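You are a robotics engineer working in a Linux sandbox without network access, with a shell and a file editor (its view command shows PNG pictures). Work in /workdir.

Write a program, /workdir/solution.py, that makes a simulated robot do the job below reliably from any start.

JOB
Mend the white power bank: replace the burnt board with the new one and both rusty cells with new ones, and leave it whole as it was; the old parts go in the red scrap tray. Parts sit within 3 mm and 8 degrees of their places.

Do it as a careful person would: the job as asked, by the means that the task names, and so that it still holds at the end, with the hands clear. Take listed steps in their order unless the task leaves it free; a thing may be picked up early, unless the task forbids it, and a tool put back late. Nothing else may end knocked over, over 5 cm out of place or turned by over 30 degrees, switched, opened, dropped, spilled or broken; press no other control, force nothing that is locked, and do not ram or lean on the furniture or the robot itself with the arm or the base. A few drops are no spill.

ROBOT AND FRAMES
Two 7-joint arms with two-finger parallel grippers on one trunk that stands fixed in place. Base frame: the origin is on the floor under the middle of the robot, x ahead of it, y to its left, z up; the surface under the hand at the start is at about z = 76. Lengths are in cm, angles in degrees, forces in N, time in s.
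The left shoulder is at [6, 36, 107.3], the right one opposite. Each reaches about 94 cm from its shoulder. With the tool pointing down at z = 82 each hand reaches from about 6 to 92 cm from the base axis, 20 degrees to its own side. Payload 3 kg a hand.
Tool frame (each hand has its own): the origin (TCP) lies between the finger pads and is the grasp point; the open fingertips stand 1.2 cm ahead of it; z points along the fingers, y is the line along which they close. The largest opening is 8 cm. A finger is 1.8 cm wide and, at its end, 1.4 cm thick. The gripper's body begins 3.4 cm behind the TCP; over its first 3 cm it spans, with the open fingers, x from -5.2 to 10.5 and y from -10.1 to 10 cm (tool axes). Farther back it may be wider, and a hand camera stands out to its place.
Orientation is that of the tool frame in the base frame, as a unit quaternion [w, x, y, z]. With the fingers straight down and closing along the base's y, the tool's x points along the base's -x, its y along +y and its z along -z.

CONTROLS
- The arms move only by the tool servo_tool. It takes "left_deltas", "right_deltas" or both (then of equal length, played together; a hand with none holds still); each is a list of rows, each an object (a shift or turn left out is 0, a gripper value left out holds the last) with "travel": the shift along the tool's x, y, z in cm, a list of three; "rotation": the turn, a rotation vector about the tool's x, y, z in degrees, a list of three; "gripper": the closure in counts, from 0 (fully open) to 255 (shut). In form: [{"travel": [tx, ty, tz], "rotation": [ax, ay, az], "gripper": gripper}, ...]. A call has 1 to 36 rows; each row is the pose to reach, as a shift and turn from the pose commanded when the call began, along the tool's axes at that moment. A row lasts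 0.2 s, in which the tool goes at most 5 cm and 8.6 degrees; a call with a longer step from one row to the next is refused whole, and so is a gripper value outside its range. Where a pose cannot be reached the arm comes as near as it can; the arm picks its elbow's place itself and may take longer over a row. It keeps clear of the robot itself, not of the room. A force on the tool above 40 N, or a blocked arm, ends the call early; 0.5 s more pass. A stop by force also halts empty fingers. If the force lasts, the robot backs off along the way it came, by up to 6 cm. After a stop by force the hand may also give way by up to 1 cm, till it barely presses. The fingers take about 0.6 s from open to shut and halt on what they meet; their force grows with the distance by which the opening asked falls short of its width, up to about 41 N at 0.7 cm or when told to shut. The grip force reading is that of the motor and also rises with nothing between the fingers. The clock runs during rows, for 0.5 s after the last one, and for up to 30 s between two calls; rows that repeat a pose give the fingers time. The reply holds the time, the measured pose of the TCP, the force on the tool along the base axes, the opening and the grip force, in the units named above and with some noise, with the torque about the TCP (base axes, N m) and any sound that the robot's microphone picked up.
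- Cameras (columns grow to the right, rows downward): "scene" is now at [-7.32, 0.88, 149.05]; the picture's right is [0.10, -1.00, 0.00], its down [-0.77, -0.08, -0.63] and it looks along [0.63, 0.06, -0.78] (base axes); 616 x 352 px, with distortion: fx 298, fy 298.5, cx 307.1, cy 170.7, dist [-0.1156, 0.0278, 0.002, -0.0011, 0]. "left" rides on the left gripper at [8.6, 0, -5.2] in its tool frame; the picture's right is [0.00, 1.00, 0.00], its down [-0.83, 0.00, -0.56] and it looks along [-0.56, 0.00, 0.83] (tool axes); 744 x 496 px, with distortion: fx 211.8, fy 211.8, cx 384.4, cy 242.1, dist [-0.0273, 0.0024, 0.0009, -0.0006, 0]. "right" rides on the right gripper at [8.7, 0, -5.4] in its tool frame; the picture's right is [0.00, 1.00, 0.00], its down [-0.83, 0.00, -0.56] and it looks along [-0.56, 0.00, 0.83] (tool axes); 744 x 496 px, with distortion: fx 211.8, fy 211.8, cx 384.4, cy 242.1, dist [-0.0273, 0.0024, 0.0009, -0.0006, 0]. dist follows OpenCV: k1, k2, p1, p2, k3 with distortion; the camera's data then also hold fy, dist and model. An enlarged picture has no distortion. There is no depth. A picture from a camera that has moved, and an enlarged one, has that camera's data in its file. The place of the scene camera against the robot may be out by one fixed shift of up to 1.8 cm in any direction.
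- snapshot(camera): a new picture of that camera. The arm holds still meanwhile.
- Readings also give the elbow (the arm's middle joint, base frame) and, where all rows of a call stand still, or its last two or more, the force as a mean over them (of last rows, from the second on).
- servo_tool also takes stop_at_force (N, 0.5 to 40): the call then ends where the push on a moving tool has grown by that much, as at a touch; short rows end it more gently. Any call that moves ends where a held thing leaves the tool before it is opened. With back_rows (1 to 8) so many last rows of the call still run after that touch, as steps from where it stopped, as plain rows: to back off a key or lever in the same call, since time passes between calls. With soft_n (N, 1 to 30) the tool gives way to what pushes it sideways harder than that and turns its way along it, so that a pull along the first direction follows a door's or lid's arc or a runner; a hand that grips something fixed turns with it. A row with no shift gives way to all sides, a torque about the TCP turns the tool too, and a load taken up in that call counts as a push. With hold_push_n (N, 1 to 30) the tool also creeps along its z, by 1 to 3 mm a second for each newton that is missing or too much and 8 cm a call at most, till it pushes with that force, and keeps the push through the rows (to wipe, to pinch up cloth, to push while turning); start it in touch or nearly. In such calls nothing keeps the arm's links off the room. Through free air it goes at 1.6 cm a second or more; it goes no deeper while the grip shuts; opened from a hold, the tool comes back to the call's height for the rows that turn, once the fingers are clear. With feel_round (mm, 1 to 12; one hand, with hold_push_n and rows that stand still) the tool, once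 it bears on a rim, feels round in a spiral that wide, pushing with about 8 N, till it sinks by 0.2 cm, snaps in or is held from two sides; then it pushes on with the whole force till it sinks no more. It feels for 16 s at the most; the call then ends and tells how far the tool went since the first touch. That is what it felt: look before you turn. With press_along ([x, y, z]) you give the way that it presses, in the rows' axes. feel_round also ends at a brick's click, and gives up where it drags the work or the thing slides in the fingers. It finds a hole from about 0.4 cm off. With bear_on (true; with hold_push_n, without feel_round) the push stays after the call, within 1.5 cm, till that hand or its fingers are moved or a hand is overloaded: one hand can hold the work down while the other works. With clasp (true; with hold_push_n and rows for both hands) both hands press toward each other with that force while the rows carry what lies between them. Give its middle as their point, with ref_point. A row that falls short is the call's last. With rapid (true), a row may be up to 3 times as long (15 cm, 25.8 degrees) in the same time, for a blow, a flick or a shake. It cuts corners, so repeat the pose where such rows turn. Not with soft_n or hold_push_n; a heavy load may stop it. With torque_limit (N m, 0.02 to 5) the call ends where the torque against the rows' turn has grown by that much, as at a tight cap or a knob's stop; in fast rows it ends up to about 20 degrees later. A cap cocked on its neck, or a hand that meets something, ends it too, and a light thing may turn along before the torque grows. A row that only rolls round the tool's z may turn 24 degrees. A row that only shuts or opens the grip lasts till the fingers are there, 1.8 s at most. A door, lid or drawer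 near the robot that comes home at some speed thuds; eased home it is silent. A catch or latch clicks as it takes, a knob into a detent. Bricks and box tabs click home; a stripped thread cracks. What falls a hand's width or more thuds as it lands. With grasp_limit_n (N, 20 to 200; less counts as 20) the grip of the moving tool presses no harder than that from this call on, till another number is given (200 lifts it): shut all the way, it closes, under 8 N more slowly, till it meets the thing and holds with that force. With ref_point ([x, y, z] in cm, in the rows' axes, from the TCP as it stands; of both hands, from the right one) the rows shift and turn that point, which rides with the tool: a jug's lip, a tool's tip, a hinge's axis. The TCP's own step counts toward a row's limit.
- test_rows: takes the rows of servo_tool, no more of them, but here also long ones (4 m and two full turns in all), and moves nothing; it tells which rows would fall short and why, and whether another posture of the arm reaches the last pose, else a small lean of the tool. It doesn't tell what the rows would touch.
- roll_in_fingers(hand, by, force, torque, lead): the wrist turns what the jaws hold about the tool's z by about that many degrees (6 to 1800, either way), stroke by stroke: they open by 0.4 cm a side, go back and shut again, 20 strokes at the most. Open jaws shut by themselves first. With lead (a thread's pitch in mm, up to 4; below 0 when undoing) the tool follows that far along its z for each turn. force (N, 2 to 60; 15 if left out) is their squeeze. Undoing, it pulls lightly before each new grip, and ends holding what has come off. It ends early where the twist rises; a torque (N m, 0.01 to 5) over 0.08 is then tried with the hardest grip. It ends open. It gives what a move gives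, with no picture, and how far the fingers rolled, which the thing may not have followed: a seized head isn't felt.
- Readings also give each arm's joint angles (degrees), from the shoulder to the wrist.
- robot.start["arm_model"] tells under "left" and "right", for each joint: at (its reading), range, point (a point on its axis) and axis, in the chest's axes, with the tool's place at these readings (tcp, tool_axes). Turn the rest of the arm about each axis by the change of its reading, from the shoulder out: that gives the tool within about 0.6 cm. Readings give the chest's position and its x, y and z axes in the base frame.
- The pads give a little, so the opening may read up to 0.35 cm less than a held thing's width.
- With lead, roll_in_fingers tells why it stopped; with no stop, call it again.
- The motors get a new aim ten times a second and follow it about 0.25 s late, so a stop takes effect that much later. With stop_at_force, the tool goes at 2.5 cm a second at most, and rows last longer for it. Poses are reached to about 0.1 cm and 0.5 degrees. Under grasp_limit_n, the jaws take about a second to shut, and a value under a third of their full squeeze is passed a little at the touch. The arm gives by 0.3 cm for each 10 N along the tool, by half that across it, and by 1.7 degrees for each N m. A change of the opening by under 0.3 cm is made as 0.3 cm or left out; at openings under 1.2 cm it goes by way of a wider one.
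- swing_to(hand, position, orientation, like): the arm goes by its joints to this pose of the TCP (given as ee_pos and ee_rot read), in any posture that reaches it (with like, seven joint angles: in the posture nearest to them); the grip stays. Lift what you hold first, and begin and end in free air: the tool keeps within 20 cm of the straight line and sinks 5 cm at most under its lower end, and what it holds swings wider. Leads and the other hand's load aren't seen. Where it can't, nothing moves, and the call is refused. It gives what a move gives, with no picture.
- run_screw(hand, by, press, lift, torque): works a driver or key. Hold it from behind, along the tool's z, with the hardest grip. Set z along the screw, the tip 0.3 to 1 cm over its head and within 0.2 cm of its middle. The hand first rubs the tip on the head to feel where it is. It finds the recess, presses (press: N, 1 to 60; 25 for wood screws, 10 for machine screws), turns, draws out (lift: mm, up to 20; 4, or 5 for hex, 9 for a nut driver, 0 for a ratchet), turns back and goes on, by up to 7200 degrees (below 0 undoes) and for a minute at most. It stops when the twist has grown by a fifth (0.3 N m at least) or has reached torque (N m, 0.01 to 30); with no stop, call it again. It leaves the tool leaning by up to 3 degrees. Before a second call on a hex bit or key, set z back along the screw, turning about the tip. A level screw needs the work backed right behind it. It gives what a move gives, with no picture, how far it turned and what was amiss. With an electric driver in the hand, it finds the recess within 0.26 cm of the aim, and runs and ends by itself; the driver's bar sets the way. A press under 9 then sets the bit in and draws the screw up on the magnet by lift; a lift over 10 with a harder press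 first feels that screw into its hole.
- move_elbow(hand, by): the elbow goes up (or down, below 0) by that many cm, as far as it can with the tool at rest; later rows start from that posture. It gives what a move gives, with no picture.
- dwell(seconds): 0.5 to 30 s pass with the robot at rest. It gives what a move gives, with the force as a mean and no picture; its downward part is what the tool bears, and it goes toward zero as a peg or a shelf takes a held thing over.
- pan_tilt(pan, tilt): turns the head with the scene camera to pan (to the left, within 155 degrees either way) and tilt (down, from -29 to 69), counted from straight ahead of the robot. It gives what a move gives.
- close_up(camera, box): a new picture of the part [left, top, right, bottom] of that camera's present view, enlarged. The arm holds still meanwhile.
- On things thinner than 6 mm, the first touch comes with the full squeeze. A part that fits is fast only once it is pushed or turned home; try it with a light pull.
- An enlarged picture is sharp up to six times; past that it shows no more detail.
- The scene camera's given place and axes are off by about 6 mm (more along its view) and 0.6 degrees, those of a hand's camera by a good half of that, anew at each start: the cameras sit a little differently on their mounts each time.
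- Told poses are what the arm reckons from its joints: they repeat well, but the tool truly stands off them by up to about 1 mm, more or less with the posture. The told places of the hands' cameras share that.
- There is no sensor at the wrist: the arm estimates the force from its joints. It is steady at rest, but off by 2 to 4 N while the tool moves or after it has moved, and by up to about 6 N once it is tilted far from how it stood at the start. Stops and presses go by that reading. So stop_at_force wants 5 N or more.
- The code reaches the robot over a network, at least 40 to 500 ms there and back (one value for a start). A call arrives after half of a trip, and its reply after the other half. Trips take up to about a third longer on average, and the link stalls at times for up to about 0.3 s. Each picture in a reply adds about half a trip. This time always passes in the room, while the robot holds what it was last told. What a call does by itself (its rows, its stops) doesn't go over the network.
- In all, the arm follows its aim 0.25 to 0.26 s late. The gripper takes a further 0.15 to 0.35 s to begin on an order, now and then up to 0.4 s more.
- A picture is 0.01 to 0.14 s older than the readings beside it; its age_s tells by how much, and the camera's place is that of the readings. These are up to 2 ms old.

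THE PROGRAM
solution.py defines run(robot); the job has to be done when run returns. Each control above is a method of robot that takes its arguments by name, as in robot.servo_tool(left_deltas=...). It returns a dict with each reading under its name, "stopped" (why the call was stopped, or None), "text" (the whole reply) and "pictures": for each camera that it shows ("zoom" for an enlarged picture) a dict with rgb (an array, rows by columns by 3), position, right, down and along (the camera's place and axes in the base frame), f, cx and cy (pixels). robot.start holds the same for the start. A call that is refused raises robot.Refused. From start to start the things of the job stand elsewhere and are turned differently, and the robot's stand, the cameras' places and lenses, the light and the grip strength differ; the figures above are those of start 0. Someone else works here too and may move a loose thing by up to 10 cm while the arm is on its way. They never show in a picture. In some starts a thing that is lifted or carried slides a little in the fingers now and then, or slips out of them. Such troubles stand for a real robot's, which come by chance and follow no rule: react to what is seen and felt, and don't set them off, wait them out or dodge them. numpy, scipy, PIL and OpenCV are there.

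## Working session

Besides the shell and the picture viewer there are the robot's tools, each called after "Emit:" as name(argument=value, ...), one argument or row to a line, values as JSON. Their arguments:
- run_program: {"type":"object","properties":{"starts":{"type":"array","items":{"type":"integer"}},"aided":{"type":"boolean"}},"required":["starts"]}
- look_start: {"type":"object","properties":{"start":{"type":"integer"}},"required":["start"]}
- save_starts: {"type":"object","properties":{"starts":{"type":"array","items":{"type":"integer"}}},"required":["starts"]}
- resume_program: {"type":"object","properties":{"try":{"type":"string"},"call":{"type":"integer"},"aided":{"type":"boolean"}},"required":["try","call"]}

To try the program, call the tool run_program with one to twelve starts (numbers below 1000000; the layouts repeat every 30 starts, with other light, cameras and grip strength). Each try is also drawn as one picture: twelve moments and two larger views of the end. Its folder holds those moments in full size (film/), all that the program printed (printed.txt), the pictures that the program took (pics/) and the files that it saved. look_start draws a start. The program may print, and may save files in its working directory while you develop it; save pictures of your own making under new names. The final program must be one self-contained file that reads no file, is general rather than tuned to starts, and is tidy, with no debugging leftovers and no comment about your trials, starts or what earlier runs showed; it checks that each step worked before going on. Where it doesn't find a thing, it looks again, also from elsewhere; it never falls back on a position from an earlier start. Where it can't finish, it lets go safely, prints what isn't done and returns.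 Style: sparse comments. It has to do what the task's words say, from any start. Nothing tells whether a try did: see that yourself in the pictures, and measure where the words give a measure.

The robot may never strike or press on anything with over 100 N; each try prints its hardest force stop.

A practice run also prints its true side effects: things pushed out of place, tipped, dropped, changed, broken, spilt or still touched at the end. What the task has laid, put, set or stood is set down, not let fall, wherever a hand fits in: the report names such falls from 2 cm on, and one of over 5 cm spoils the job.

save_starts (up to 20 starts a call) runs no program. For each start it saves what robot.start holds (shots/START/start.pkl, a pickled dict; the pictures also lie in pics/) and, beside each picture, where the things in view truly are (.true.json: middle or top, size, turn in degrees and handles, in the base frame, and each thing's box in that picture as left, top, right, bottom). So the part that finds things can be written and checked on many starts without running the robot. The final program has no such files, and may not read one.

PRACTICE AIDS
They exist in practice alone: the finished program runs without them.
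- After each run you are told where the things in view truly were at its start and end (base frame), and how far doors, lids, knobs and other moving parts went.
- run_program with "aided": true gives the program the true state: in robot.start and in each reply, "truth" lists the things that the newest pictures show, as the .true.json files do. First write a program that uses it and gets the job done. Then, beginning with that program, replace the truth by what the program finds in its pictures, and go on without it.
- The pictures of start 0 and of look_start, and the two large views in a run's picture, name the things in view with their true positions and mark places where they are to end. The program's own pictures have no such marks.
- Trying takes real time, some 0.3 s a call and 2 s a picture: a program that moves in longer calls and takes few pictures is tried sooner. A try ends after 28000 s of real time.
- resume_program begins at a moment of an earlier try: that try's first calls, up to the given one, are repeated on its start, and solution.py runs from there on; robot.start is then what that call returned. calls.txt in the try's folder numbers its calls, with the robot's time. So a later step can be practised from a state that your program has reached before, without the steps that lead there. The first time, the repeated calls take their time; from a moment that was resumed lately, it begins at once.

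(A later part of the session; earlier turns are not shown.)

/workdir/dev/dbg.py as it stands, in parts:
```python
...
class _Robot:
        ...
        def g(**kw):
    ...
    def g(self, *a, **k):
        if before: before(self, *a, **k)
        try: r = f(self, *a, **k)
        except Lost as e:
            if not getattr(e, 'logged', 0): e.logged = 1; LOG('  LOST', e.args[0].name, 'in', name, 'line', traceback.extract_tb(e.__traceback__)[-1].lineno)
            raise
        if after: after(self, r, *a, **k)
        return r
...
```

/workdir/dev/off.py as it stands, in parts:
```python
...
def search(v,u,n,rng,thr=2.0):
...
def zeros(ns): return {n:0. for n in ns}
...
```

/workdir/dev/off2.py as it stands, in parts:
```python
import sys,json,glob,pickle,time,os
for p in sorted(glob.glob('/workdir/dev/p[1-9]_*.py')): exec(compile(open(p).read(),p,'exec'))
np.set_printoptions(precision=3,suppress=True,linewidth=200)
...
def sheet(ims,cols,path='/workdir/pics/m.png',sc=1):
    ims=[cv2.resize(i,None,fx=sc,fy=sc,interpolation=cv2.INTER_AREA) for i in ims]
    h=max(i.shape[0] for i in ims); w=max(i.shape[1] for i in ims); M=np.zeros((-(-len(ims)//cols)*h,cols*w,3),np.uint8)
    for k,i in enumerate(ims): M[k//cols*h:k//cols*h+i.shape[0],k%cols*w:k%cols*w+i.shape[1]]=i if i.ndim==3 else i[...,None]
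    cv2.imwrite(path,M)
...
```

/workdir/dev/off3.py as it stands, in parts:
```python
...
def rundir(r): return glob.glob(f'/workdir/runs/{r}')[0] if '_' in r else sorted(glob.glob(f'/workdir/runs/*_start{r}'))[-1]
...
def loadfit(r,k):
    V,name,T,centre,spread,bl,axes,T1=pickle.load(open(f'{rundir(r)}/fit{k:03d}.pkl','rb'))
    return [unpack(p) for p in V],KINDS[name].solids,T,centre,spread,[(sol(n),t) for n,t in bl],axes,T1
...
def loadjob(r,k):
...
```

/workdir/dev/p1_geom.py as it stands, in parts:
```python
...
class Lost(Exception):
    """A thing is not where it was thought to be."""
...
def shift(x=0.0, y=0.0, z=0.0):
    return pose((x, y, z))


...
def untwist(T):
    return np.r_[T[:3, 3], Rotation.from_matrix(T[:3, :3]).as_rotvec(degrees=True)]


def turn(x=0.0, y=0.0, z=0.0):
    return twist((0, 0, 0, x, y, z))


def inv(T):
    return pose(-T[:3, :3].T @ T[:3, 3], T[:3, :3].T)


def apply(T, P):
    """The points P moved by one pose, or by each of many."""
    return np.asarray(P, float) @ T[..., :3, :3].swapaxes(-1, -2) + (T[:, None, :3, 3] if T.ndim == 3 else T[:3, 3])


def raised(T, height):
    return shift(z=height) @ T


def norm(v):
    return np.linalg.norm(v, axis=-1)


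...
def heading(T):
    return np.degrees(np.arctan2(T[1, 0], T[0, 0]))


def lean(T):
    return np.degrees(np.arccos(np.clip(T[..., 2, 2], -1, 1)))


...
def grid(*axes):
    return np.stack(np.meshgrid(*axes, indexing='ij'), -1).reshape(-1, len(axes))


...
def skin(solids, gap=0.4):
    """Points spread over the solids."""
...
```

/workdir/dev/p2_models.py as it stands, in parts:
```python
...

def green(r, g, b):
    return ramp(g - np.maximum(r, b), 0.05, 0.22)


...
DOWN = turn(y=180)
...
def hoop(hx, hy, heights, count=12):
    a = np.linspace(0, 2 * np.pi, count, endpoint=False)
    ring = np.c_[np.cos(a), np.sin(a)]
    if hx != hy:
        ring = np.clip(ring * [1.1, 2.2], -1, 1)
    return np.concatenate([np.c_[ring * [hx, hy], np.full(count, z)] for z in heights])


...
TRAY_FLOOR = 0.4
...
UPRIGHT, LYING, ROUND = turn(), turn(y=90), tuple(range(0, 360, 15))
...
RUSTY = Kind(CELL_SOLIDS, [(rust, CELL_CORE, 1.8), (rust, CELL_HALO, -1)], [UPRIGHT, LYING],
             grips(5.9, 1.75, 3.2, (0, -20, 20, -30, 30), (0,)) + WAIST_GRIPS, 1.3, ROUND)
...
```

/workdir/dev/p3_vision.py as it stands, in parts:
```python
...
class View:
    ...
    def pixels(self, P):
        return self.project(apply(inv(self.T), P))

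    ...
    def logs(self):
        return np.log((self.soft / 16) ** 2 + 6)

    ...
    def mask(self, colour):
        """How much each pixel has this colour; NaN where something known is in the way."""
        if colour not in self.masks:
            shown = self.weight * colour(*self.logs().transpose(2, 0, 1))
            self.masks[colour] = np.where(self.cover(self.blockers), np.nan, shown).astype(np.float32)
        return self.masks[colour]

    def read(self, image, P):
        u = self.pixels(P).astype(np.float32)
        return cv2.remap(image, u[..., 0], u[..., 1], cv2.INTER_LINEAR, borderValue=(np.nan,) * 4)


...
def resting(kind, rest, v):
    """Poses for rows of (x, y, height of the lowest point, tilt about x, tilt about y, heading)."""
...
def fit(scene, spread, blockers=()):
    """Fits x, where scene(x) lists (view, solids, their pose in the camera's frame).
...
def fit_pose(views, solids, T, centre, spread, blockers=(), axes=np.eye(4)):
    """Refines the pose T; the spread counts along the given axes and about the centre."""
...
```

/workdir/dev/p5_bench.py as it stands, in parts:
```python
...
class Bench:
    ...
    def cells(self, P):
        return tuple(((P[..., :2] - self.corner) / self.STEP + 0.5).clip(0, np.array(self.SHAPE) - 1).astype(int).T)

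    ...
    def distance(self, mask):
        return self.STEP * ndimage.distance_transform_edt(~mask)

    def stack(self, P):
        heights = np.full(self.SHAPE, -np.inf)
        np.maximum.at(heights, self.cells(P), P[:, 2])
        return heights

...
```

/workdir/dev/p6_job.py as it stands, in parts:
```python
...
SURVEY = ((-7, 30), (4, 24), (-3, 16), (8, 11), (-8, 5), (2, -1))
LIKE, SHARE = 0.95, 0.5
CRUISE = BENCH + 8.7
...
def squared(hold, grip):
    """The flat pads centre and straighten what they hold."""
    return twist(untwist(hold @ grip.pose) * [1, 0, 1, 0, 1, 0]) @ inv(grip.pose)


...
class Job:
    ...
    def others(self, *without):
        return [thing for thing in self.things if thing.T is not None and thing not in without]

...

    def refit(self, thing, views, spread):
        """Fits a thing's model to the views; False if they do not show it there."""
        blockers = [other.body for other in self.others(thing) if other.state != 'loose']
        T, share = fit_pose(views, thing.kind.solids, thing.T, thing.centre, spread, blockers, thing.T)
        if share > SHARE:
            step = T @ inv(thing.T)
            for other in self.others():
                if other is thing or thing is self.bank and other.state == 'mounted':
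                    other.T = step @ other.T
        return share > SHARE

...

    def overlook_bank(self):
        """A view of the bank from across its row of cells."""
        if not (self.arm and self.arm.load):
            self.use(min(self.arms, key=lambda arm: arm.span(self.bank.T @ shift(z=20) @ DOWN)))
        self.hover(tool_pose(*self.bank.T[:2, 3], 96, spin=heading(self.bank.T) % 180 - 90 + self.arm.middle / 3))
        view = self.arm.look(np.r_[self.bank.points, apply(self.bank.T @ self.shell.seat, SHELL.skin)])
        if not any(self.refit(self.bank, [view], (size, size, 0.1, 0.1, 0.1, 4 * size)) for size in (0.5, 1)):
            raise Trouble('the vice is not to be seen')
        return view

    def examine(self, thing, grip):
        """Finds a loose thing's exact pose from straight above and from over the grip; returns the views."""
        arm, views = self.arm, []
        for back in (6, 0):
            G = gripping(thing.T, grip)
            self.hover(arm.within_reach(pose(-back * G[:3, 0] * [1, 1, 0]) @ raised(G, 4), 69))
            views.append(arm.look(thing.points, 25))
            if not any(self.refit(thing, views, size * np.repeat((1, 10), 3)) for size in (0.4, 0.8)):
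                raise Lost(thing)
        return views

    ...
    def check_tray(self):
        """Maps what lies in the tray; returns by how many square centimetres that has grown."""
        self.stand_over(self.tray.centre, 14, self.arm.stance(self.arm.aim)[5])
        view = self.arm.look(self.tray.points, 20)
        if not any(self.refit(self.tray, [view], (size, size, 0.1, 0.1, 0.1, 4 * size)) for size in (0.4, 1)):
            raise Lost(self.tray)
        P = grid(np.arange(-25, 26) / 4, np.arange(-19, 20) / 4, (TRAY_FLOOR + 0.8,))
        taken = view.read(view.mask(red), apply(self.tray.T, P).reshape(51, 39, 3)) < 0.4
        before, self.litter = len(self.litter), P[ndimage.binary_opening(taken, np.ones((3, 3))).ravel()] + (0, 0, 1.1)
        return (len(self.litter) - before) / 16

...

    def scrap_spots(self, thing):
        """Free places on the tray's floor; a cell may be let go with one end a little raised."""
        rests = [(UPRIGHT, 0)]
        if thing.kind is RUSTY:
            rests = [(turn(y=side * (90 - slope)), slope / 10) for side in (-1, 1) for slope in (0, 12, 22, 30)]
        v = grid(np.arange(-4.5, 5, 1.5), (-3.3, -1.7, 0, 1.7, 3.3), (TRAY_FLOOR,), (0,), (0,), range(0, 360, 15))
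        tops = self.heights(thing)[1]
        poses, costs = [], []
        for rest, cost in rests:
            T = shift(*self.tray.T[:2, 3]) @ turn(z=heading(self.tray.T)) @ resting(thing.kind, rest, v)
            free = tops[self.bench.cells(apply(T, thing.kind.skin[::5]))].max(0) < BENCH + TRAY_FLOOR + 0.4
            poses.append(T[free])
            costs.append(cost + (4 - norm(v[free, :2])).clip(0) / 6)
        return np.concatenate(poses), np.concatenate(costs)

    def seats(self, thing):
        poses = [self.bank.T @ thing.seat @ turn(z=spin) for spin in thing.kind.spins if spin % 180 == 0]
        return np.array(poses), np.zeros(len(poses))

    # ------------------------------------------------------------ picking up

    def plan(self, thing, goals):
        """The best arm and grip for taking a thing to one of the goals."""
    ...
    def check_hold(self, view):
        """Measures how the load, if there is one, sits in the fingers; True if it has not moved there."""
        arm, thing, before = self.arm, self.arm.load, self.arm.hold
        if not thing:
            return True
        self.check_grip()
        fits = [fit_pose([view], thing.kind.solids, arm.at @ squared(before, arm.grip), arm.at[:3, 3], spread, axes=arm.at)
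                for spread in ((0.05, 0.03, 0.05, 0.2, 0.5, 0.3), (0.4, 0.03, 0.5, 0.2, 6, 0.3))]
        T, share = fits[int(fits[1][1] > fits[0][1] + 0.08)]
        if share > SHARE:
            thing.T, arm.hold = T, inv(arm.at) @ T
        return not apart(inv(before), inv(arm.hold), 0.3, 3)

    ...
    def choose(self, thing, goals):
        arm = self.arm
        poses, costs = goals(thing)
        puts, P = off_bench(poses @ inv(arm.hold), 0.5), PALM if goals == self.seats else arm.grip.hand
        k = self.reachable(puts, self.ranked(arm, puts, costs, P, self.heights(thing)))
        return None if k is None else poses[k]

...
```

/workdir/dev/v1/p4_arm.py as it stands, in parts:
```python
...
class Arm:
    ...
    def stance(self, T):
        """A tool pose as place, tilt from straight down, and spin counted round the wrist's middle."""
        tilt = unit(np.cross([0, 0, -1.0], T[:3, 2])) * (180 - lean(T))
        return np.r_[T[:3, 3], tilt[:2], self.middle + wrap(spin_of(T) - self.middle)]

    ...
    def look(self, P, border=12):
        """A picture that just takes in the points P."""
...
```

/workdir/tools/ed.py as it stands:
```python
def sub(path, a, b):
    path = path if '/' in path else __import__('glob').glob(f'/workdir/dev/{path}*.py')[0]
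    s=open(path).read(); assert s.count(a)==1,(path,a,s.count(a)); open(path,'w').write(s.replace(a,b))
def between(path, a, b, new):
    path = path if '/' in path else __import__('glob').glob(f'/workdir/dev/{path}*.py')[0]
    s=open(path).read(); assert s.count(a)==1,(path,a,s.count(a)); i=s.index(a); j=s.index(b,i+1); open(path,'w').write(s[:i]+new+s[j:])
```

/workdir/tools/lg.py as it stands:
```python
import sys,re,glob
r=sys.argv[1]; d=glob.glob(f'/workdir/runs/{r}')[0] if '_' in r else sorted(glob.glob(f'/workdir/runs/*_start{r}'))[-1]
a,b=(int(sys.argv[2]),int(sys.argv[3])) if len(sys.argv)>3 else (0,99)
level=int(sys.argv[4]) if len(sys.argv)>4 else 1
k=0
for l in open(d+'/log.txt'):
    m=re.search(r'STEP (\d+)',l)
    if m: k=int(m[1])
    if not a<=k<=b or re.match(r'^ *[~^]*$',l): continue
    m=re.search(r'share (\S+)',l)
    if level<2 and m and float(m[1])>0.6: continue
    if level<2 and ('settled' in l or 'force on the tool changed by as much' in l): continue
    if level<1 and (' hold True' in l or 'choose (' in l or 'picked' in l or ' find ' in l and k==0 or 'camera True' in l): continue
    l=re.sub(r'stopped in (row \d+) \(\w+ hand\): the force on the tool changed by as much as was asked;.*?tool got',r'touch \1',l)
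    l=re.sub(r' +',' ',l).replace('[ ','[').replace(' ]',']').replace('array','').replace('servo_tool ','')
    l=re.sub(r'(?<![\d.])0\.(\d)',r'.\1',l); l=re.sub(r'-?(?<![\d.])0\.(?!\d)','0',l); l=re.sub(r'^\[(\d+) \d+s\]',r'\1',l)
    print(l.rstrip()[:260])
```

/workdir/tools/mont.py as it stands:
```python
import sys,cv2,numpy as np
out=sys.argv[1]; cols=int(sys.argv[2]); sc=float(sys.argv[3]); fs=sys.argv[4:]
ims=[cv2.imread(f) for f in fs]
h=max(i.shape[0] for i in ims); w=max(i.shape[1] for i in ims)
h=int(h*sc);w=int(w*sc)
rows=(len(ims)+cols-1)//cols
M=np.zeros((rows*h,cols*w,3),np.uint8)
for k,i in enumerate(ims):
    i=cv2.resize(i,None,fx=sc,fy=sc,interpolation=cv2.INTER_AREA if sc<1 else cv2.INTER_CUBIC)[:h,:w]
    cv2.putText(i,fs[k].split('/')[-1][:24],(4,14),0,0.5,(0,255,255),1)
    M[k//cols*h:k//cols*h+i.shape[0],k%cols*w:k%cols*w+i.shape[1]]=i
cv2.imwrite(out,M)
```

```bash
cd /workdir; for s in 31 32 48 40; do echo "== $s"; python tools/lg.py $s 0 20 0 | cut -c1-170 | grep -v "lower short -\?\.[01]\|seated True\|heard: pop"; done
```

```text
== 31
0 STEP 0 finding the parts (real 0s)
40 tray grown .0 total .0
42 STEP 1 taking the shell off (real 115s)
44 plan shell left (([0 , -6.6, 0 , 0]), 2.85) [49.95 6.04 86.16 -.01 -.02 -90.]
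60 STEP 2 looking at the burnt board (real 163s)
63 STEP 3 scrapping the burnt board (real 169s)
65 plan burnt board left (([0 , -1.6, 0 , 0]), .24) [49.93 6.06 87.37 .03 -.23 -89.88]
83 tray grown 14.6 total 14.6
83 STEP 4 taking the spacer off (real 209s)
85 plan spacer left (([0 , -1.42, 0 , 0]), 2.3) [49.89 6.12 86.26 .1 .01 -90.02]
101 STEP 5 finding the rusty cells (real 251s)
104 rusty [0, 2]
104 STEP 6 scrapping the first rusty cell (real 257s)
106 plan rusty cell left (([0 , -5.9, -30. , 0]), 1.75) [49.9 9.23 84.64 -29.85 .05 -90.02]
121 lower short -.24 [-.11 -.01 .22 -.27 .24 .4]
125 tray grown 12.5 total 27.1
125 STEP 7 scrapping the second rusty cell (real 303s)
125 plan rusty cell left None None
128 plan rusty cell right (([0 , -5.9, 0 , 0]), 1.75) [49.89 5.02 84.6 .21 .05 89.93]
145 plan rusty cell right None None
147 plan rusty cell right (([0 , -5.9, 0 , 0]), 1.75) [57.85 -29.86 81.88 .33 -.24 76.33]
165 plan rusty cell right None None
167 plan rusty cell right (([0 , -5.9, 0 , 0]), 1.75) [57.92 -29.89 81.89 .3 -.28 76.32]
185 plan rusty cell right None None
187 plan rusty cell right (([0 , -5.9, 0 , 0]), 1.75) [57.95 -29.87 81.88 .36 -.27 75.98]
205 plan rusty cell right None None
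207 plan rusty cell right (([0 , -5.9, 0 , 0]), 1.75) [57.98 -29.9 81.88 .34 -.26 76.1]
225 plan rusty cell right None None
227 plan rusty cell right (([0 , -5.9, 0 , 0]), 1.75) [57.84 -29.94 81.89 .4 -.22 75.5]
245 plan rusty cell right None None
247 plan rusty cell right (([0 , -5.9, 0 , 0]), 1.75) [57.96 -29.91 81.92 .38 -.27 75.98]
265 plan rusty cell right None None
267 plan rusty cell right (([0 , -5.9, 0 , 0]), 1.75) [57.94 -29.98 81.92 .47 -.31 75.95]
285 plan rusty cell right None None
287 plan rusty cell right (([0 , -5.9, 0 , 0]), 1.75) [57.93 -29.95 81.92 .52 -.32 75.31]
305 plan rusty cell right None None
307 plan rusty cell right (([0 , -5.9, 0 , 0]), 1.75) [57.96 -29.93 81.92 .49 -.3 75.93]
325 plan rusty cell right None None
327 plan rusty cell right (([0 , -5.9, 0 , 0]), 1.75) [57.93 -29.95 81.92 .6 -.3 75.98]
345 plan rusty cell right None None
347 plan rusty cell right (([0 , -5.9, 0 , 0]), 1.75) [57.87 -29.98 81.92 .36 -.31 75.56]
365 Traceback (most recent call last):
 File "solution.py", line 1558, in g
 try: f()
 File "solution.py", line 1415, in <lambda>
 ('scrapping the second rusty cell', lambda: self.scrap(self.rusty[1])),
 File "solution.py", line 1353, in scrap
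 self.persist(f'scrapping the {thing.name}', attempt)
 File "solution.py", line 1341, in persist
 raise Trouble(f'{what} went wrong again and again')
<run_path>.Trouble: scrapping the rusty cell went wrong again and again
366 END
== 32
0 STEP 0 finding the parts (real 0s)
40 tray grown .0 total .0
43 STEP 1 taking the shell off (real 114s)
45 plan shell right (([0 , -6.6, 0 , -180.]), 2.85) [54.9 -4.08 86.06 -.01 -.03 90.22]
61 STEP 2 looking at the burnt board (real 162s)
63 STEP 3 scrapping the burnt board (real 166s)
65 plan burnt board right (([0 , -1.6, 0 , -180.]), .24) [54.9 -4.01 87.25 -.09 -.11 90.23]
88 tray grown 15.4 total 15.4
88 STEP 4 taking the spacer off (real 212s)
91 plan spacer left (([0 , -1.42, 0 , 0]), 2.3) [54.91 -4. 86.18 -.08 -.03 -89.86]
107 STEP 5 finding the rusty cells (real 255s)
110 rusty [0, 2]
110 STEP 6 scrapping the first rusty cell (real 261s)
112 plan rusty cell left (([0 , -5.9, -30. , 0]), 1.75) [55. -.82 84.59 -30.03 .01 -89.99]
127 lower short -.25 [-.12 .05 .22 -.05 .26 -.42]
131 tray grown 12.1 total 27.4
131 STEP 7 scrapping the second rusty cell (real 303s)
133 plan rusty cell left (([0 , -5.9, 20. , 0]), 1.75) [54.98 -5.11 84.6 20.11 .05 -89.99]
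153 tray grown 12.7 total 40.1
153 STEP 8 fitting the first new cell (real 351s)
155 plan new cell left (([0 , -5.7, 0 , 0]), 1.75) [43.5 -19.98 81.82 1.3 -.48 -75.3]
160 fit038 CELL v2 sp.40 share .59 d [.01 -.03 -.02 -.5 -.19 -1.92] at [43.61 -19.84 75.91] h-77.2 l.6
161 low elbow left [37.0, 26.5, 111.3]
162 low elbow left [37.0, 26.5, 111.3]
163 low elbow left [37.01, 26.8, 111.7]
165 move_elbow {'hand': 'left', 'by': 10} STOP: None [] [43.72, -19.78, 83.16] F [-.9, 1.0, -1.5] w 1.75
180 STEP 9 fitting the second new cell (real 396s)
183 plan new cell right (([0 , -5.7, 0 , 0]), 1.75) [52.05 -27.93 81.99 1.04 -1.1 80.88]
198 fit053 CELL v1 sp.05 share .58 d [0 0 0 -.05 .11 0] at [54.98 -5. 80.82] h90.1 l.3
198 fit054 CELL v1 sp.40 share .56 d [.03 0 -.01 -.04 .3 0] at [54.99 -5.05 80.84] h90.1 l.2
201 fit056 CELL v1 sp.05 share .57 d [.01 0 0 -.05 .07 0] at [54.92 -5. 80.43] h90.1 l.2
201 fit057 CELL v1 sp.40 share .57 d [.05 0 -.02 -.03 .29 0] at [54.93 -5.06 80.45] h90.1 l.2
208 STEP 10 putting the spacer back (real 448s)
211 plan spacer left (([0 , -1.42, 0 , 0]), 2.3) [46.97 32.05 77.42 -.15 .04 -90.]
237 STEP 11 fitting the new board (real 508s)
243 traces agree -.45
247 plan new board left (([0 , -1.6, 0 , 0]), .24) [44.27 -7.43 77.5 .44 .48 34.83]
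276 STEP 12 putting the shell back (real 592s)
279 plan shell right (([0 , -6.6, 0 , -180.]), 2.85) [60.95 -39.96 82.48 -.07 .08 89.85]
313 STEP 13 pressing the shell home (real 688s)
316 lower short .33 [.09 -.04 -.33 -.32 0 0]
317 {'hold_push_n': 25} STOP: None ['heard: snap'] [55.02, -4.06, 88.4] F [-6.5, -3.7, 25.3] w .0
318 STEP 14 clearing the hands (real 699s)
319 END
== 48
0 STEP 0 finding the parts (real 0s)
40 tray grown 10.5 total 10.5
42 STEP 1 taking the shell off (real 114s)
44 plan shell left (([0 , -6.6, 0 , 0]), 2.85) [49.98 11.03 86.16 -.01 -.02 -90.]
60 STEP 2 looking at the burnt board (real 163s)
63 STEP 3 scrapping the burnt board (real 169s)
65 plan burnt board left (([-1.7, -1.6, 0 , 0]), .5) [49.97 9.32 87.38 .06 -.29 -89.91]
83 tray grown 6.3 total 16.8
83 STEP 4 taking the spacer off (real 206s)
85 plan spacer left (([0 , -1.42, 0 , 0]), 2.3) [49.97 11.01 86.26 .03 .02 -89.94]
101 STEP 5 finding the rusty cells (real 244s)
104 rusty [0, 2]
104 STEP 6 scrapping the first rusty cell (real 250s)
106 plan rusty cell left (([0 , -5.9, -30. , 0]), 1.75) [49.98 14.14 84.62 -29.92 -.02 -89.91]
125 tray grown 27.1 total 43.9
125 STEP 7 scrapping the second rusty cell (real 296s)
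125 plan rusty cell left None None
128 plan rusty cell right (([0 , -5.9, 0 , 0]), 1.75) [49.98 9.93 84.63 .11 .06 90.04]
145 plan rusty cell right None None
147 plan rusty cell right (([0 , -5.9, 0 , 0]), 1.75) [54. -23.06 81.83 .12 -.16 74.49]
165 plan rusty cell right None None
167 plan rusty cell right (([0 , -5.9, 0 , 0]), 1.75) [54. -23.16 81.8 .21 -.03 75.23]
185 plan rusty cell right None None
187 plan rusty cell right (([0 , -5.9, 0 , 0]), 1.75) [54.04 -23.05 81.85 .28 -.13 74.79]
205 plan rusty cell right None None
207 plan rusty cell right (([0 , -5.9, 0 , 0]), 1.75) [54.05 -23.12 81.85 .24 -.13 74.79]
225 plan rusty cell right None None
227 plan rusty cell right (([0 , -5.9, 0 , 0]), 1.75) [53.97 -23.15 81.81 .12 -.11 75.1]
245 plan rusty cell right None None
247 plan rusty cell right (([0 , -5.9, 0 , 0]), 1.75) [53.94 -23.06 81.83 .21 -.04 74.72]
265 plan rusty cell right None None
267 plan rusty cell right (([0 , -5.9, 0 , 0]), 1.75) [54.01 -23.12 81.82 .26 -.09 74.75]
285 plan rusty cell right None None
287 plan rusty cell right (([0 , -5.9, 0 , 0]), 1.75) [54.06 -23.15 81.84 .22 -.16 75.26]
305 plan rusty cell right None None
307 plan rusty cell right (([0 , -5.9, 0 , 0]), 1.75) [54.01 -23.13 81.85 .25 -.08 74.35]
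325 plan rusty cell right None None
327 plan rusty cell right (([0 , -5.9, 0 , 0]), 1.75) [54. -23.23 81.83 .17 -.09 75.43]
345 plan rusty cell right None None
347 plan rusty cell right (([0 , -5.9, 0 , 0]), 1.75) [54. -23.05 81.87 .28 -.14 74.35]
365 Traceback (most recent call last):
 File "solution.py", line 1558, in g
 try: f()
 File "solution.py", line 1415, in <lambda>
 ('scrapping the second rusty cell', lambda: self.scrap(self.rusty[1])),
 File "solution.py", line 1353, in scrap
 self.persist(f'scrapping the {thing.name}', attempt)
 File "solution.py", line 1341, in persist
 raise Trouble(f'{what} went wrong again and again')
<run_path>.Trouble: scrapping the rusty cell went wrong again and again
366 END
== 40
0 STEP 0 finding the parts (real 0s)
40 tray grown .0 total .0
42 STEP 1 taking the shell off (real 114s)
44 plan shell left (([0 , -6.6, 0 , -180.]), 2.85) [49.91 1.01 86.2 -.01 -.04 -90.01]
60 STEP 2 looking at the burnt board (real 164s)
63 STEP 3 scrapping the burnt board (real 170s)
65 plan burnt board left (([0 , -1.6, 0 , -180.]), .24) [50. 1. 87.4 .1 -.06 -89.96]
83 tray grown 15.6 total 15.6
83 STEP 4 taking the spacer off (real 210s)
86 plan spacer right (([0 , -1.42, 0 , 0]), 2.3) [49.99 1.03 86.29 .09 -.06 89.99]
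102 STEP 5 finding the rusty cells (real 254s)
105 rusty [1, 3]
105 STEP 6 scrapping the first rusty cell (real 259s)
107 plan rusty cell right (([0 , -5.9, -20. , 0]), 1.75) [50.05 .01 84.71 20.06 -.04 90.05]
131 tray grown 11.9 total 27.5
131 STEP 7 scrapping the second rusty cell (real 315s)
131 plan rusty cell right None None
135 plan rusty cell left (([0 , -5.9, 0 , 0]), 1.75) [50.03 4.23 84.72 .04 -.05 -89.96]
152 plan rusty cell left None None
154 plan rusty cell left (([0 , -5.9, 0 , 0]), 1.75) [45.91 37.14 81.86 -.1 -.03 -74.9]
172 plan rusty cell left None None
174 plan rusty cell left (([0 , -5.9, 0 , 0]), 1.75) [45.94 37.15 81.87 -.31 -.14 -75.09]
192 plan rusty cell left None None
194 plan rusty cell left (([0 , -5.9, 0 , 0]), 1.75) [46.03 37.05 81.88 -.1 -.05 -74.8]
212 plan rusty cell left None None
214 plan rusty cell left (([0 , -5.9, 0 , 0]), 1.75) [46. 37.14 81.87 -.31 -.13 -74.98]
232 plan rusty cell left None None
234 plan rusty cell left (([0 , -5.9, 0 , 0]), 1.75) [46.03 37.06 81.87 -.16 -.07 -74.86]
252 plan rusty cell left None None
254 plan rusty cell left (([0 , -5.9, 0 , 0]), 1.75) [46.04 37.17 81.88 -.21 -.01 -75.78]
277 plan rusty cell left None None
279 plan rusty cell left (([0 , -5.9, 0 , 0]), 1.75) [46. 37.05 81.88 -.14 -.03 -74.8]
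284 fit079 CELL v2 sp.40 share .47 d [.03 -.06 -.04 -1.11 -.44 1.9] at [46.07 36.84 75.95] h-71.8 l1.9
284 fit080 CELL v2 sp.80 share .42 d [-.09 -.06 .01 -1.03 1.58 1.31] at [46.01 37.06 75.99] h-72.4 l.1
284 LOST rusty cell in examine line 1042
284 RECOVER rusty cell loose
286 tray grown -.1 total 27.4
313 likeness SHELL [1.15]
313 likeness SPACER [1.07]
313 likeness TRAY [1.2]
313 likeness CELL [1.22]
313 likeness CELL [1.19]
313 likeness BOARD [1.05]
313 find RUSTY 1.47 (([45.94, 37.04, 79.42]), 'h-148 l4')
313 plan rusty cell right None None
316 plan rusty cell left (([0 , -5.9, 0 , 0]), 1.75) [45.8 36.89 82.11 3.17 -2.84 -73.22]
334 plan rusty cell left None None
336 plan rusty cell left (([0 , -5.9, 0 , 0]), 1.75) [52.06 37.02 81.87 -.19 -.11 -75.38]
354 plan rusty cell left None None
356 plan rusty cell left (([0 , -5.9, 0 , 0]), 1.75) [51.99 37.12 81.88 -.24 -.07 -75.54]
374 plan rusty cell left None None
376 plan rusty cell left (([0 , -5.9, 0 , 0]), 1.75) [52.05 37.05 81.87 -.22 -.08 -75.58]
394 Traceback (most recent call last):
 File "solution.py", line 1558, in g
 try: f()
 File "solution.py", line 1415, in <lambda>
 ('scrapping the second rusty cell', lambda: self.scrap(self.rusty[1])),
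 File "solution.py", line 1353, in scrap
 self.persist(f'scrapping the {thing.name}', attempt)
 File "solution.py", line 1341, in persist
 raise Trouble(f'{what} went wrong again and again')
<run_path>.Trouble: scrapping the rusty cell went wrong again and again
395 END
```

```bash
cd /workdir && cat > dev/t5.py <<'E'
exec(open('/workdir/dev/off3.py').read())
import re
ims=[]
for r in ('31','32','48','40'):
    L=open(rundir(r)+'/log.txt').read().split('\n')
    ks=[int(re.search(r'fit(\d+)',L[i-1])[1]) for i,l in enumerate(L) if 'tray grown' in l]
    for k in (ks[0],ks[2],ks[-1])[:3]:
        V,s,T,c,sp,bl,ax,T1=loadfit(r,k); v=V[0]
        P=grid(np.arange(-110,111)/16,np.arange(-85,86)/16,(1.2,)); W=apply(T1,P).reshape(221,171,3)
        lg=v.read(v.logs(),W); rg=lg[...,0]-lg[...,1]; gb=lg[...,1]-lg[...,2]
        print(r,k,np.nanpercentile(rg[10:-10,10:-10],(1,5,50,95)),np.nanpercentile(gb[10:-10,10:-10],(1,5,50,95,99)))
        u=v.pixels(W).astype(np.float32)
        ims+= [cv2.remap(v.rgb[:,:,::-1],u[...,0],u[...,1],1),(np.nan_to_num((rg-2*gb)*300+50).clip(0,255)).astype(np.uint8)]
sheet(ims,6)
E
python dev/t5.py
```

```text
31 1 [0.543 0.648 0.965 1.092] [0.028 0.045 0.106 0.159 0.222]
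31 29 [-0.315 -0.     0.827  1.067] [0.008 0.031 0.097 0.346 0.414]
31 29 [-0.315 -0.     0.827  1.067] [0.008 0.031 0.097 0.346 0.414]
32 1 [0.639 0.69  0.982 1.09 ] [0.073 0.09  0.145 0.19  0.248]
32 29 [-0.291  0.052  0.902  0.987] [0.05  0.084 0.142 0.391 0.45 ]
32 36 [-0.336  0.046  0.804  1.206] [0.039 0.068 0.183 0.465 0.53 ]
48 1 [0.455 0.514 0.864 1.016] [-0.01   0.     0.053  0.102  0.148]
48 29 [-0.452 -0.081  0.711  0.969] [-0.04  -0.013  0.053  0.305  0.389]
48 29 [-0.452 -0.081  0.711  0.969] [-0.04  -0.013  0.053  0.305  0.389]
40 1 [0.576 0.672 0.953 1.087] [0.011 0.029 0.087 0.129 0.206]
40 29 [-0.454 -0.118  0.702  0.813] [-0.08  -0.053 -0.012  0.252  0.308]
40 81 [-0.298  0.019  0.818  0.98 ] [-0.005  0.024  0.07   0.333  0.391]
```

View /workdir/pics/m.png

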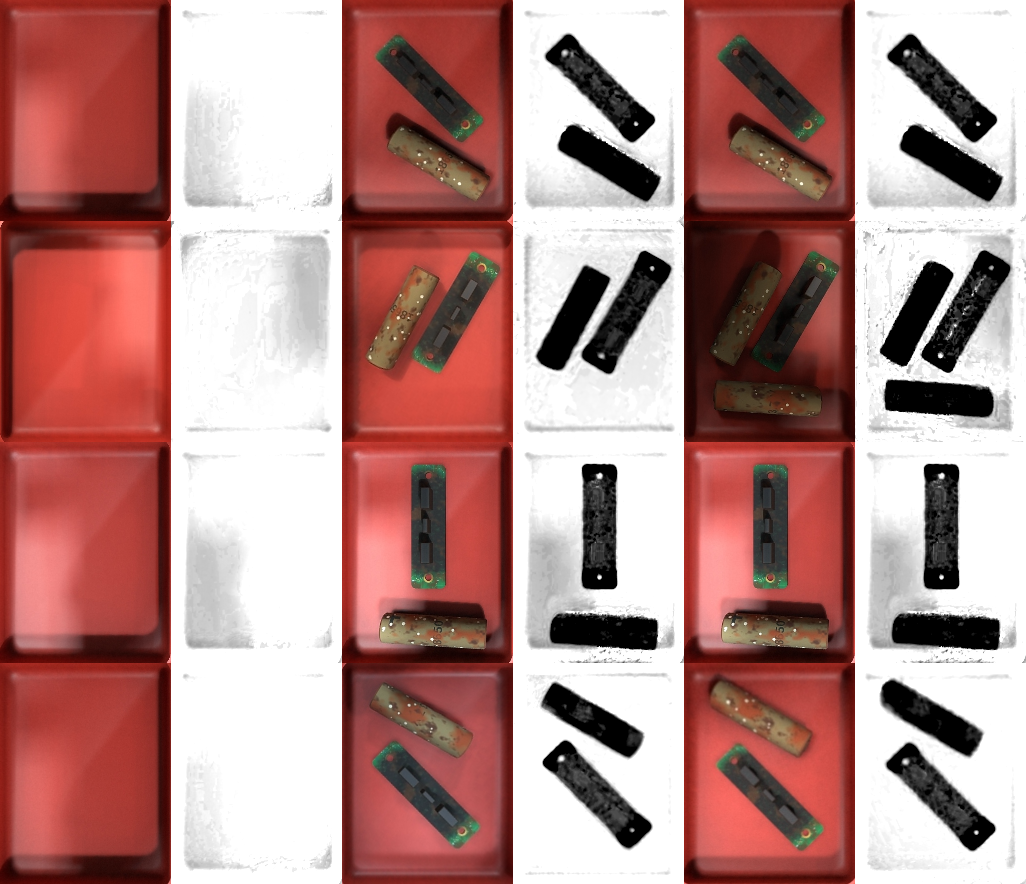

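```bash
cd /workdir && python tools/mont.py pics/m.png 3 0.7 runs/021_start32/fit0{37,38,53,56}.jpg runs/021_start40/fit0{78,79}.jpg; grep -h "CELL v" runs/021_*/log.txt | sed 's/.*share \([0-9.]*\).*/\1/' | sort | uniq -c | awk '{printf "%s:%s ",$2,$1}'; python tools/lg.py 32 8 13 2 | grep "lower\|seated\|settled\|hold_push" | cut -c1-150
```

```text
0.42:1 0.47:1 0.56:1 0.57:2 0.58:1 0.59:1 0.67:1 0.68:2 0.69:1 0.70:2 0.72:1 0.73:1 0.74:2 0.75:4 0.76:2 0.77:9 0.78:9 0.79:9 0.80:17 0.81:14 0.82:9 0.83:11 0.84:16 0.85:14 0.86:14 0.87:24 0.88:25 0.89:18 0.90:16 0.91:17 0.92:11 0.93:8 0.94:9 0.95:4 0.96:2 0.97:1 175 settled [0 -.01 .03 -.01 .04 -.12]
177 lower short .05 [.01 .04 -.05 -.01 .04 -.12]
180 seated True [-.09 .02 .04 -.05 .03 .06]
203 settled [0 0 .03 -.11 -.04 .09]
205 lower short -.00 [.01 -.05 0 -.11 -.04 .09]
208 seated True [0 .03 .02 -.22 -.18 -179.95]
232 settled [-.03 0 .03 -.04 .09 -.02]
234 lower short .05 [-.05 .02 -.05 -.04 .09 -.02]
237 seated True [.02 .03 0 -.02 -.21 -.04]
271 settled [-.01 0 -.01 .06 .1 .1]
273 lower short .05 [-.04 .09 -.05 -.02 .02 .1]
276 seated True [.03 -.03 .03 -.06 -.11 -.13]
289 settled [0 0 -.1 -.08 .08 -.01]
305 settled [-.02 .03 -.01 -.17 -.02 -.15]
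310 lower short .14 [-.02 .05 -.14 -.17 -.02 -.15]
313 seated True [-.19 0 -.07 .13 0 -.02]
316 lower short .33 [.09 -.04 -.33 -.32 0 0]
317 {'hold_push_n': 25} STOP: None ['heard: snap'] [55.02, -4.06, 88.4] F [-6.5, -3.7, 25.3] w .0
```

View /workdir/pics/m.png

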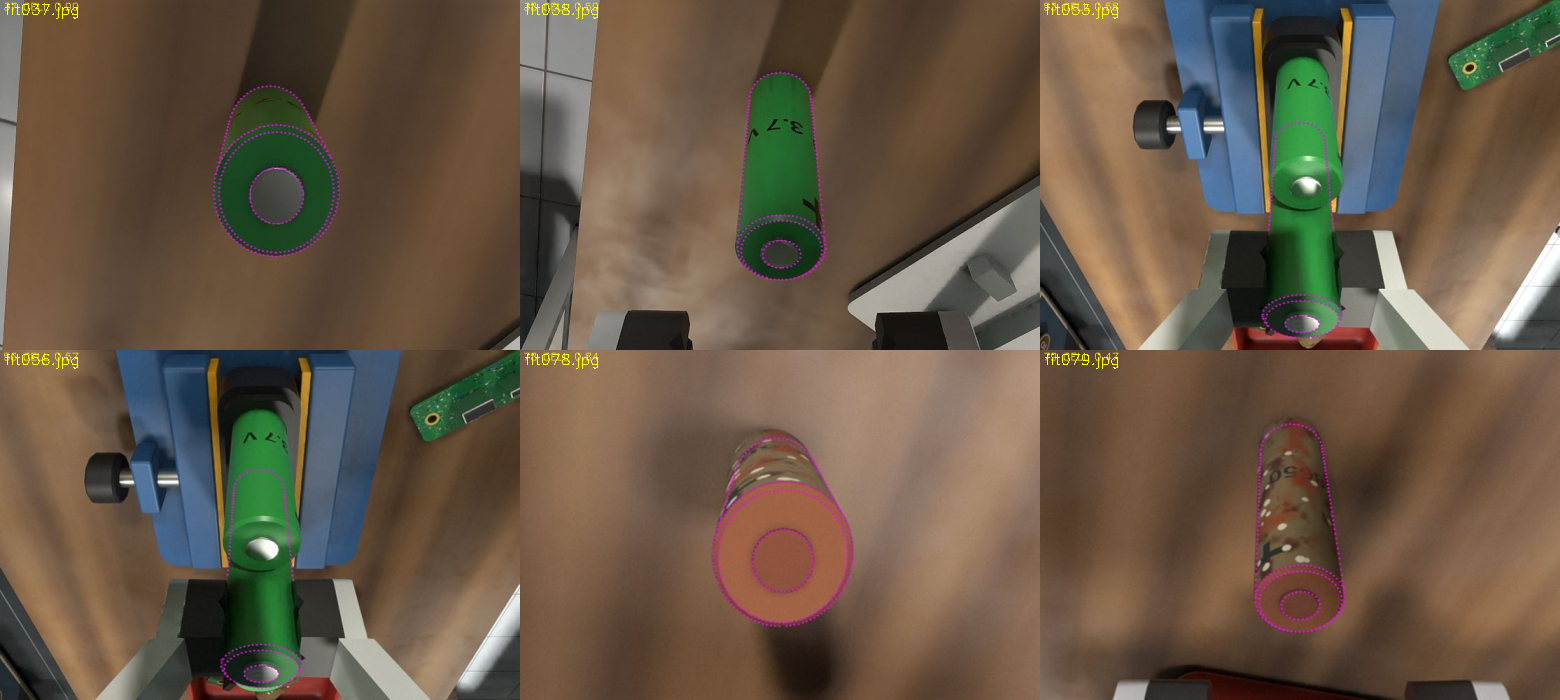

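```bash
cd /workdir && python - <<'E'
exec(open('/workdir/tools/ed.py').read())
sub('p1','''def green(r''','''def redness(r, g, b):
    return r - 3 * g + 2 * b


def green(r''')
sub('p6','''        taken = view.read(view.mask(red), apply(self.tray.T, P).reshape(51, 39, 3)) < 0.4
''','''        floor = view.read(view.mask(redness), apply(self.tray.T, P).reshape(51, 39, 3))
        taken = floor < 0.3 * np.nanpercentile(floor, 70)
''')
between('p6','    def scrap_spots','    def seats(','''    def scrap_spots(self, thing):
        """Places in the tray, best along a wall; a cell may be let go with one end a little raised."""
        rests = [(UPRIGHT, 0)]
        if thing.kind is RUSTY:
            rests = [(turn(y=side * (90 - slope)), slope / 10) for side in (-1, 1) for slope in (0, 12, 22, 30)]
        v = grid(np.arange(-4.9, 5, 0.7), np.arange(-3.4, 3.5, 0.85), (TRAY_FLOOR,), (0,), (0,), range(0, 360, 15))
        tray = shift(*self.tray.T[:2, 3]) @ turn(z=heading(self.tray.T))
        gaps = self.bench.distance(np.isfinite(self.bench.stack(apply(self.tray.T, self.litter))))
        poses, costs = [], []
        for rest, cost in rests:
            T = resting(thing.kind, rest, v)
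            P = apply(T, thing.kind.skin[::5])
            inside = (abs(P[..., :2]) < (6, 4.5)).all((1, 2))
            T, P = tray @ T[inside], P[inside]
            gap = gaps[self.bench.cells(apply(tray, P))].min(0)
            T[gap < 0.3, 2, 3] += 1.9
            poses.append(T)
            costs.append(cost + 1.5 * (3.5 - norm(P[..., :2]).min(1)).clip(0) + 3 * (1.2 - gap).clip(0) + 12 * (gap < 0.3))
        return np.concatenate(poses), np.concatenate(costs)

''')
between('p6','    def refit(self','    def overlook_bank','''    def blockers(self, thing):
        return [other.body for other in self.others(thing) if other.state != 'loose']

    def refit(self, thing, views, spread, scales=(1, 2)):
        """Fits a thing's model to the views; False if they do not show it there."""
        best, step = SHARE, None
        for scale in scales:
            T, share = fit_pose(views, thing.kind.solids, thing.T, thing.centre, np.multiply(spread, scale),
                                self.blockers(thing), thing.T)
            if share > best:
                best, step = share + 0.03, T @ inv(thing.T)
            if best > 0.75:
                break
        for other in self.others():
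            if step is not None and (other is thing or thing is self.bank and other.state == 'mounted'):
                other.T = step @ other.T
        return step is not None

    def sight_bank(self, part):
        """Takes the bank's place anew, as this arm in this posture sees it."""
        view = self.arm.look(np.r_[apply(self.bank.T, hoop(5.3, 3.3, (3.2,))), part.points], 5)
        self.check_hold(view)
        if not self.refit(self.bank, [view], (0.1, 0.1, 0.05, 0.1, 0.1, 0.3), (1, 3)):
            raise Lost(self.bank)
        return view

''')
sub('p6',"if not any(self.refit(self.bank, [view], (size, size, 0.1, 0.1, 0.1, 4 * size)) for size in (0.5, 1)):","if not self.refit(self.bank, [view], (0.5, 0.5, 0.1, 0.1, 0.1, 2)):")
sub('p6',"if not any(self.refit(thing, views, size * np.repeat((1, 10), 3)) for size in (0.4, 0.8)):","if not self.refit(thing, views, (0.4, 0.4, 0.4, 4, 4, 4), (1, 0.5, 1, 2)):")
sub('p6',"if not any(self.refit(self.tray, [view], (size, size, 0.1, 0.1, 0.1, 4 * size)) for size in (0.4, 1)):","if not self.refit(self.tray, [view], (0.5, 0.5, 0.05, 0.1, 0.1, 2)):")
sub('p6',"""        fits = [fit_pose([view], thing.kind.solids, arm.at @ squared(before, arm.grip), arm.at[:3, 3], spread, axes=arm.at)
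""","""        T = arm.at @ squared(before, arm.grip)
        fits = [fit_pose([view], thing.kind.solids, T, arm.at[:3, 3], spread, self.blockers(thing), arm.at)
""")
sub('p6',"LIKE, SHARE = 0.95, 0.5","LIKE, SHARE = 0.95, 0.45")
E
cat > dev/t4.py <<'E'
exec(open('/workdir/dev/off3.py').read())
for r in ('31','32','48','40'):
    j=loadjob(r,3); j.litter=np.zeros((0,3)); j6=loadjob(r,6)
    for n in range(3):
        if n==0: th=j.burnt
        else:
            j6.litter=j.litter; j=j6; th=j.rusty[n-1]
        t=time.time(); g=j.plan(th,j.scrap_spots)
        j.arm.hold=inv(g.pose); j.arm.grip=g; G=j.choose(th,j.scrap_spots); th.T=G; L=apply(inv(j.tray.T),th.points); L[:,2]=2.3
        print(r,n,j.arm.side,untwist(inv(DOWN)@g.pose)[[0,4]],(th.centre-j.tray.centre).round(1),'h',heading(G).round(),'l',lean(G).round(),j.arm.stance(G@g.pose)[3:].round(),round(time.time()-t,1))
        j.litter=np.r_[j.litter,L]; th.T=None; th.state='scrapped'
E
python dev/t4.py
```

```text
31 0 left [-0.  0.] [ 0.  -1.5 -0.2] h -45.0 l 0.0 [ -0.  -0. -45.] 0.3
31 1 left [ -0. -30.] [-0.   3.   1.6] h -30.0 l 60.0 [ 15.  26. -30.] 0.1Traceback (most recent call last):
  File "<stdin>", line 2, in <module>
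  File "<string>", line 3, in sub
AssertionError: ('/workdir/dev/p1_geom.py', 'def green(r', 0)
Traceback (most recent call last):
  File "/workdir/dev/t4.py", line 9, in <module>
    j.arm.hold=inv(g.pose); j.arm.grip=g; G=j.choose(th,j.scrap_spots); th.T=G; L=apply(inv(j.tray.T),th.points); L[:,2]=2.3
                   ^^^^^^
AttributeError: 'NoneType' object has no attribute 'pose'
```

```bash
cd /workdir && cat > tools/ed.py <<'E'
import glob
def _file(a):
    fs=[f for f in sorted(glob.glob('/workdir/dev/p[1-9]_*.py'))+['/workdir/dev/dbg.py'] if a in open(f).read()]
    if len(fs)!=1 or open(fs[0]).read().count(a)!=1: print('!!! FAILED',len(fs),repr(a[:90])); return None
    return fs[0]
def sub(a, b):
    f=_file(a)
    if f: s=open(f).read(); open(f,'w').write(s.replace(a,b))
def between(a, b, new):
    f=_file(a)
    if f: s=open(f).read(); i=s.index(a); j=s.index(b,i+1); open(f,'w').write(s[:i]+new+s[j:])
E
python - <<'E'
exec(open('/workdir/tools/ed.py').read())
sub('''def green(r''','''def redness(r, g, b):
    return r - 3 * g + 2 * b


def green(r''')
sub('''        taken = view.read(view.mask(red), apply(self.tray.T, P).reshape(51, 39, 3)) < 0.4
''','''        floor = view.read(view.mask(redness), apply(self.tray.T, P).reshape(51, 39, 3))
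        taken = floor < 0.3 * np.nanpercentile(floor, 70)
''')
between('    def scrap_spots','    def seats(','''    def scrap_spots(self, thing):
        """Places in the tray, best along a wall; a cell may be let go with one end a little raised."""
        rests = [(UPRIGHT, 0)]
        if thing.kind is RUSTY:
            rests = [(turn(y=side * (90 - slope)), slope / 10) for side in (-1, 1) for slope in (0, 12, 22, 30)]
        v = grid(np.arange(-4.9, 5, 0.7), np.arange(-3.4, 3.5, 0.85), (TRAY_FLOOR,), (0,), (0,), range(0, 360, 15))
        tray = shift(*self.tray.T[:2, 3]) @ turn(z=heading(self.tray.T))
        gaps = self.bench.distance(np.isfinite(self.bench.stack(apply(self.tray.T, self.litter))))
        poses, costs = [], []
        for rest, cost in rests:
            T = resting(thing.kind, rest, v)
            P = apply(T, thing.kind.skin[::5])
            inside = (abs(P[..., :2]) < (6, 4.5)).all((1, 2))
            T, P = tray @ T[inside], P[inside]
            gap = gaps[self.bench.cells(apply(tray, P))].min(0)
            T[gap < 0.3, 2, 3] += 1.9
            poses.append(T)
            costs.append(cost + 1.5 * (3.5 - norm(P[..., :2]).min(1)).clip(0) + 3 * (1.2 - gap).clip(0) + 12 * (gap < 0.3))
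        return np.concatenate(poses), np.concatenate(costs)

''')
between('    def refit(self','    def overlook_bank','''    def blockers(self, thing):
        return [other.body for other in self.others(thing) if other.state != 'loose']

    def refit(self, thing, views, spread, scales=(1, 2)):
        """Fits a thing's model to the views; False if they do not show it there."""
        best, step = SHARE, None
        for scale in scales:
            T, share = fit_pose(views, thing.kind.solids, thing.T, thing.centre, np.multiply(spread, scale),
                                self.blockers(thing), thing.T)
            if share > best:
                best, step = share + 0.03, T @ inv(thing.T)
            if best > 0.75:
                break
        for other in self.others():
            if step is not None and (other is thing or thing is self.bank and other.state == 'mounted'):
                other.T = step @ other.T
        return step is not None

    def sight_bank(self, part):
        """Takes the bank's place anew, as this arm in this posture sees it."""
        view = self.arm.look(np.r_[apply(self.bank.T, hoop(5.3, 3.3, (3.2,))), part.points], 5)
        self.check_hold(view)
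        if not self.refit(self.bank, [view], (0.1, 0.1, 0.05, 0.1, 0.1, 0.3), (1, 3)):
            raise Lost(self.bank)
        return view

''')
sub("if not any(self.refit(self.bank, [view], (size, size, 0.1, 0.1, 0.1, 4 * size)) for size in (0.5, 1)):","if not self.refit(self.bank, [view], (0.5, 0.5, 0.1, 0.1, 0.1, 2)):")
sub("if not any(self.refit(thing, views, size * np.repeat((1, 10), 3)) for size in (0.4, 0.8)):","if not self.refit(thing, views, (0.4, 0.4, 0.4, 4, 4, 4), (1, 0.5, 1, 2)):")
sub("if not any(self.refit(self.tray, [view], (size, size, 0.1, 0.1, 0.1, 4 * size)) for size in (0.4, 1)):","if not self.refit(self.tray, [view], (0.5, 0.5, 0.05, 0.1, 0.1, 2)):")
sub("""        fits = [fit_pose([view], thing.kind.solids, arm.at @ squared(before, arm.grip), arm.at[:3, 3], spread, axes=arm.at)
""","""        T = arm.at @ squared(before, arm.grip)
        fits = [fit_pose([view], thing.kind.solids, T, arm.at[:3, 3], spread, self.blockers(thing), arm.at)
""")
sub("LIKE, SHARE = 0.95, 0.5","LIKE, SHARE = 0.95, 0.45")
E
python dev/t4.py
```

```text
31 0 left [-0.  0.] [ 0.9 -2.1 -0.2] h -135.0 l 0.0 [  -0.    0. -135.] 1.5
31 1 left [ -0. -30.] [-0.   4.2  1.6] h -15.0 l 60.0 [  8.  29. -15.] 0.7
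31 2 left [-0. 20.] [-3.4 -0.   1.6] h -90.0 l 60.0 [-40.  -0. -90.] 0.5
32 0 right [-0. -0.] [ 0.  -2.1 -0.2] h -150.0 l 0.0 [ 0. -0. 30.] 1.6
32 1 left [-0. 20.] [0.8 4.2 1.7] h -15.0 l 60.0 [-10. -39. -15.] 0.7
32 2 left [-0. 30.] [-3.4  2.8  1.7] h -90.0 l 60.0 [-30.  -0. -90.] 0.7
48 0 left [-0.  0.] [ 0.8  2.1 -0.2] h -60.0 l 0.0 [ -0.  -0. -60.] 1.2
48 1 left [ -0. -30.] [-0.8 -4.2  1.6] h 0.0 l 60.0 [-0. 30.  0.] 0.8
48 2 left [-0. 20.] [-3.4  0.7  1.6] h -90.0 l 60.0 [-40.  -0. -90.] 0.6
40 0 left [-0. -0.] [-0.8 -2.1 -0.2] h 135.0 l 0.0 [ -0.  -0. -45.] 1.6
40 1 right [-0. 30.] [-0.9  4.2  1.6] h 15.0 l 60.0 [  8. -29.  15.] 0.6
40 2 left [-0. 30.] [3.4 0.  1.6] h -90.0 l 60.0 [-30.  -0. -90.] 0.5
```

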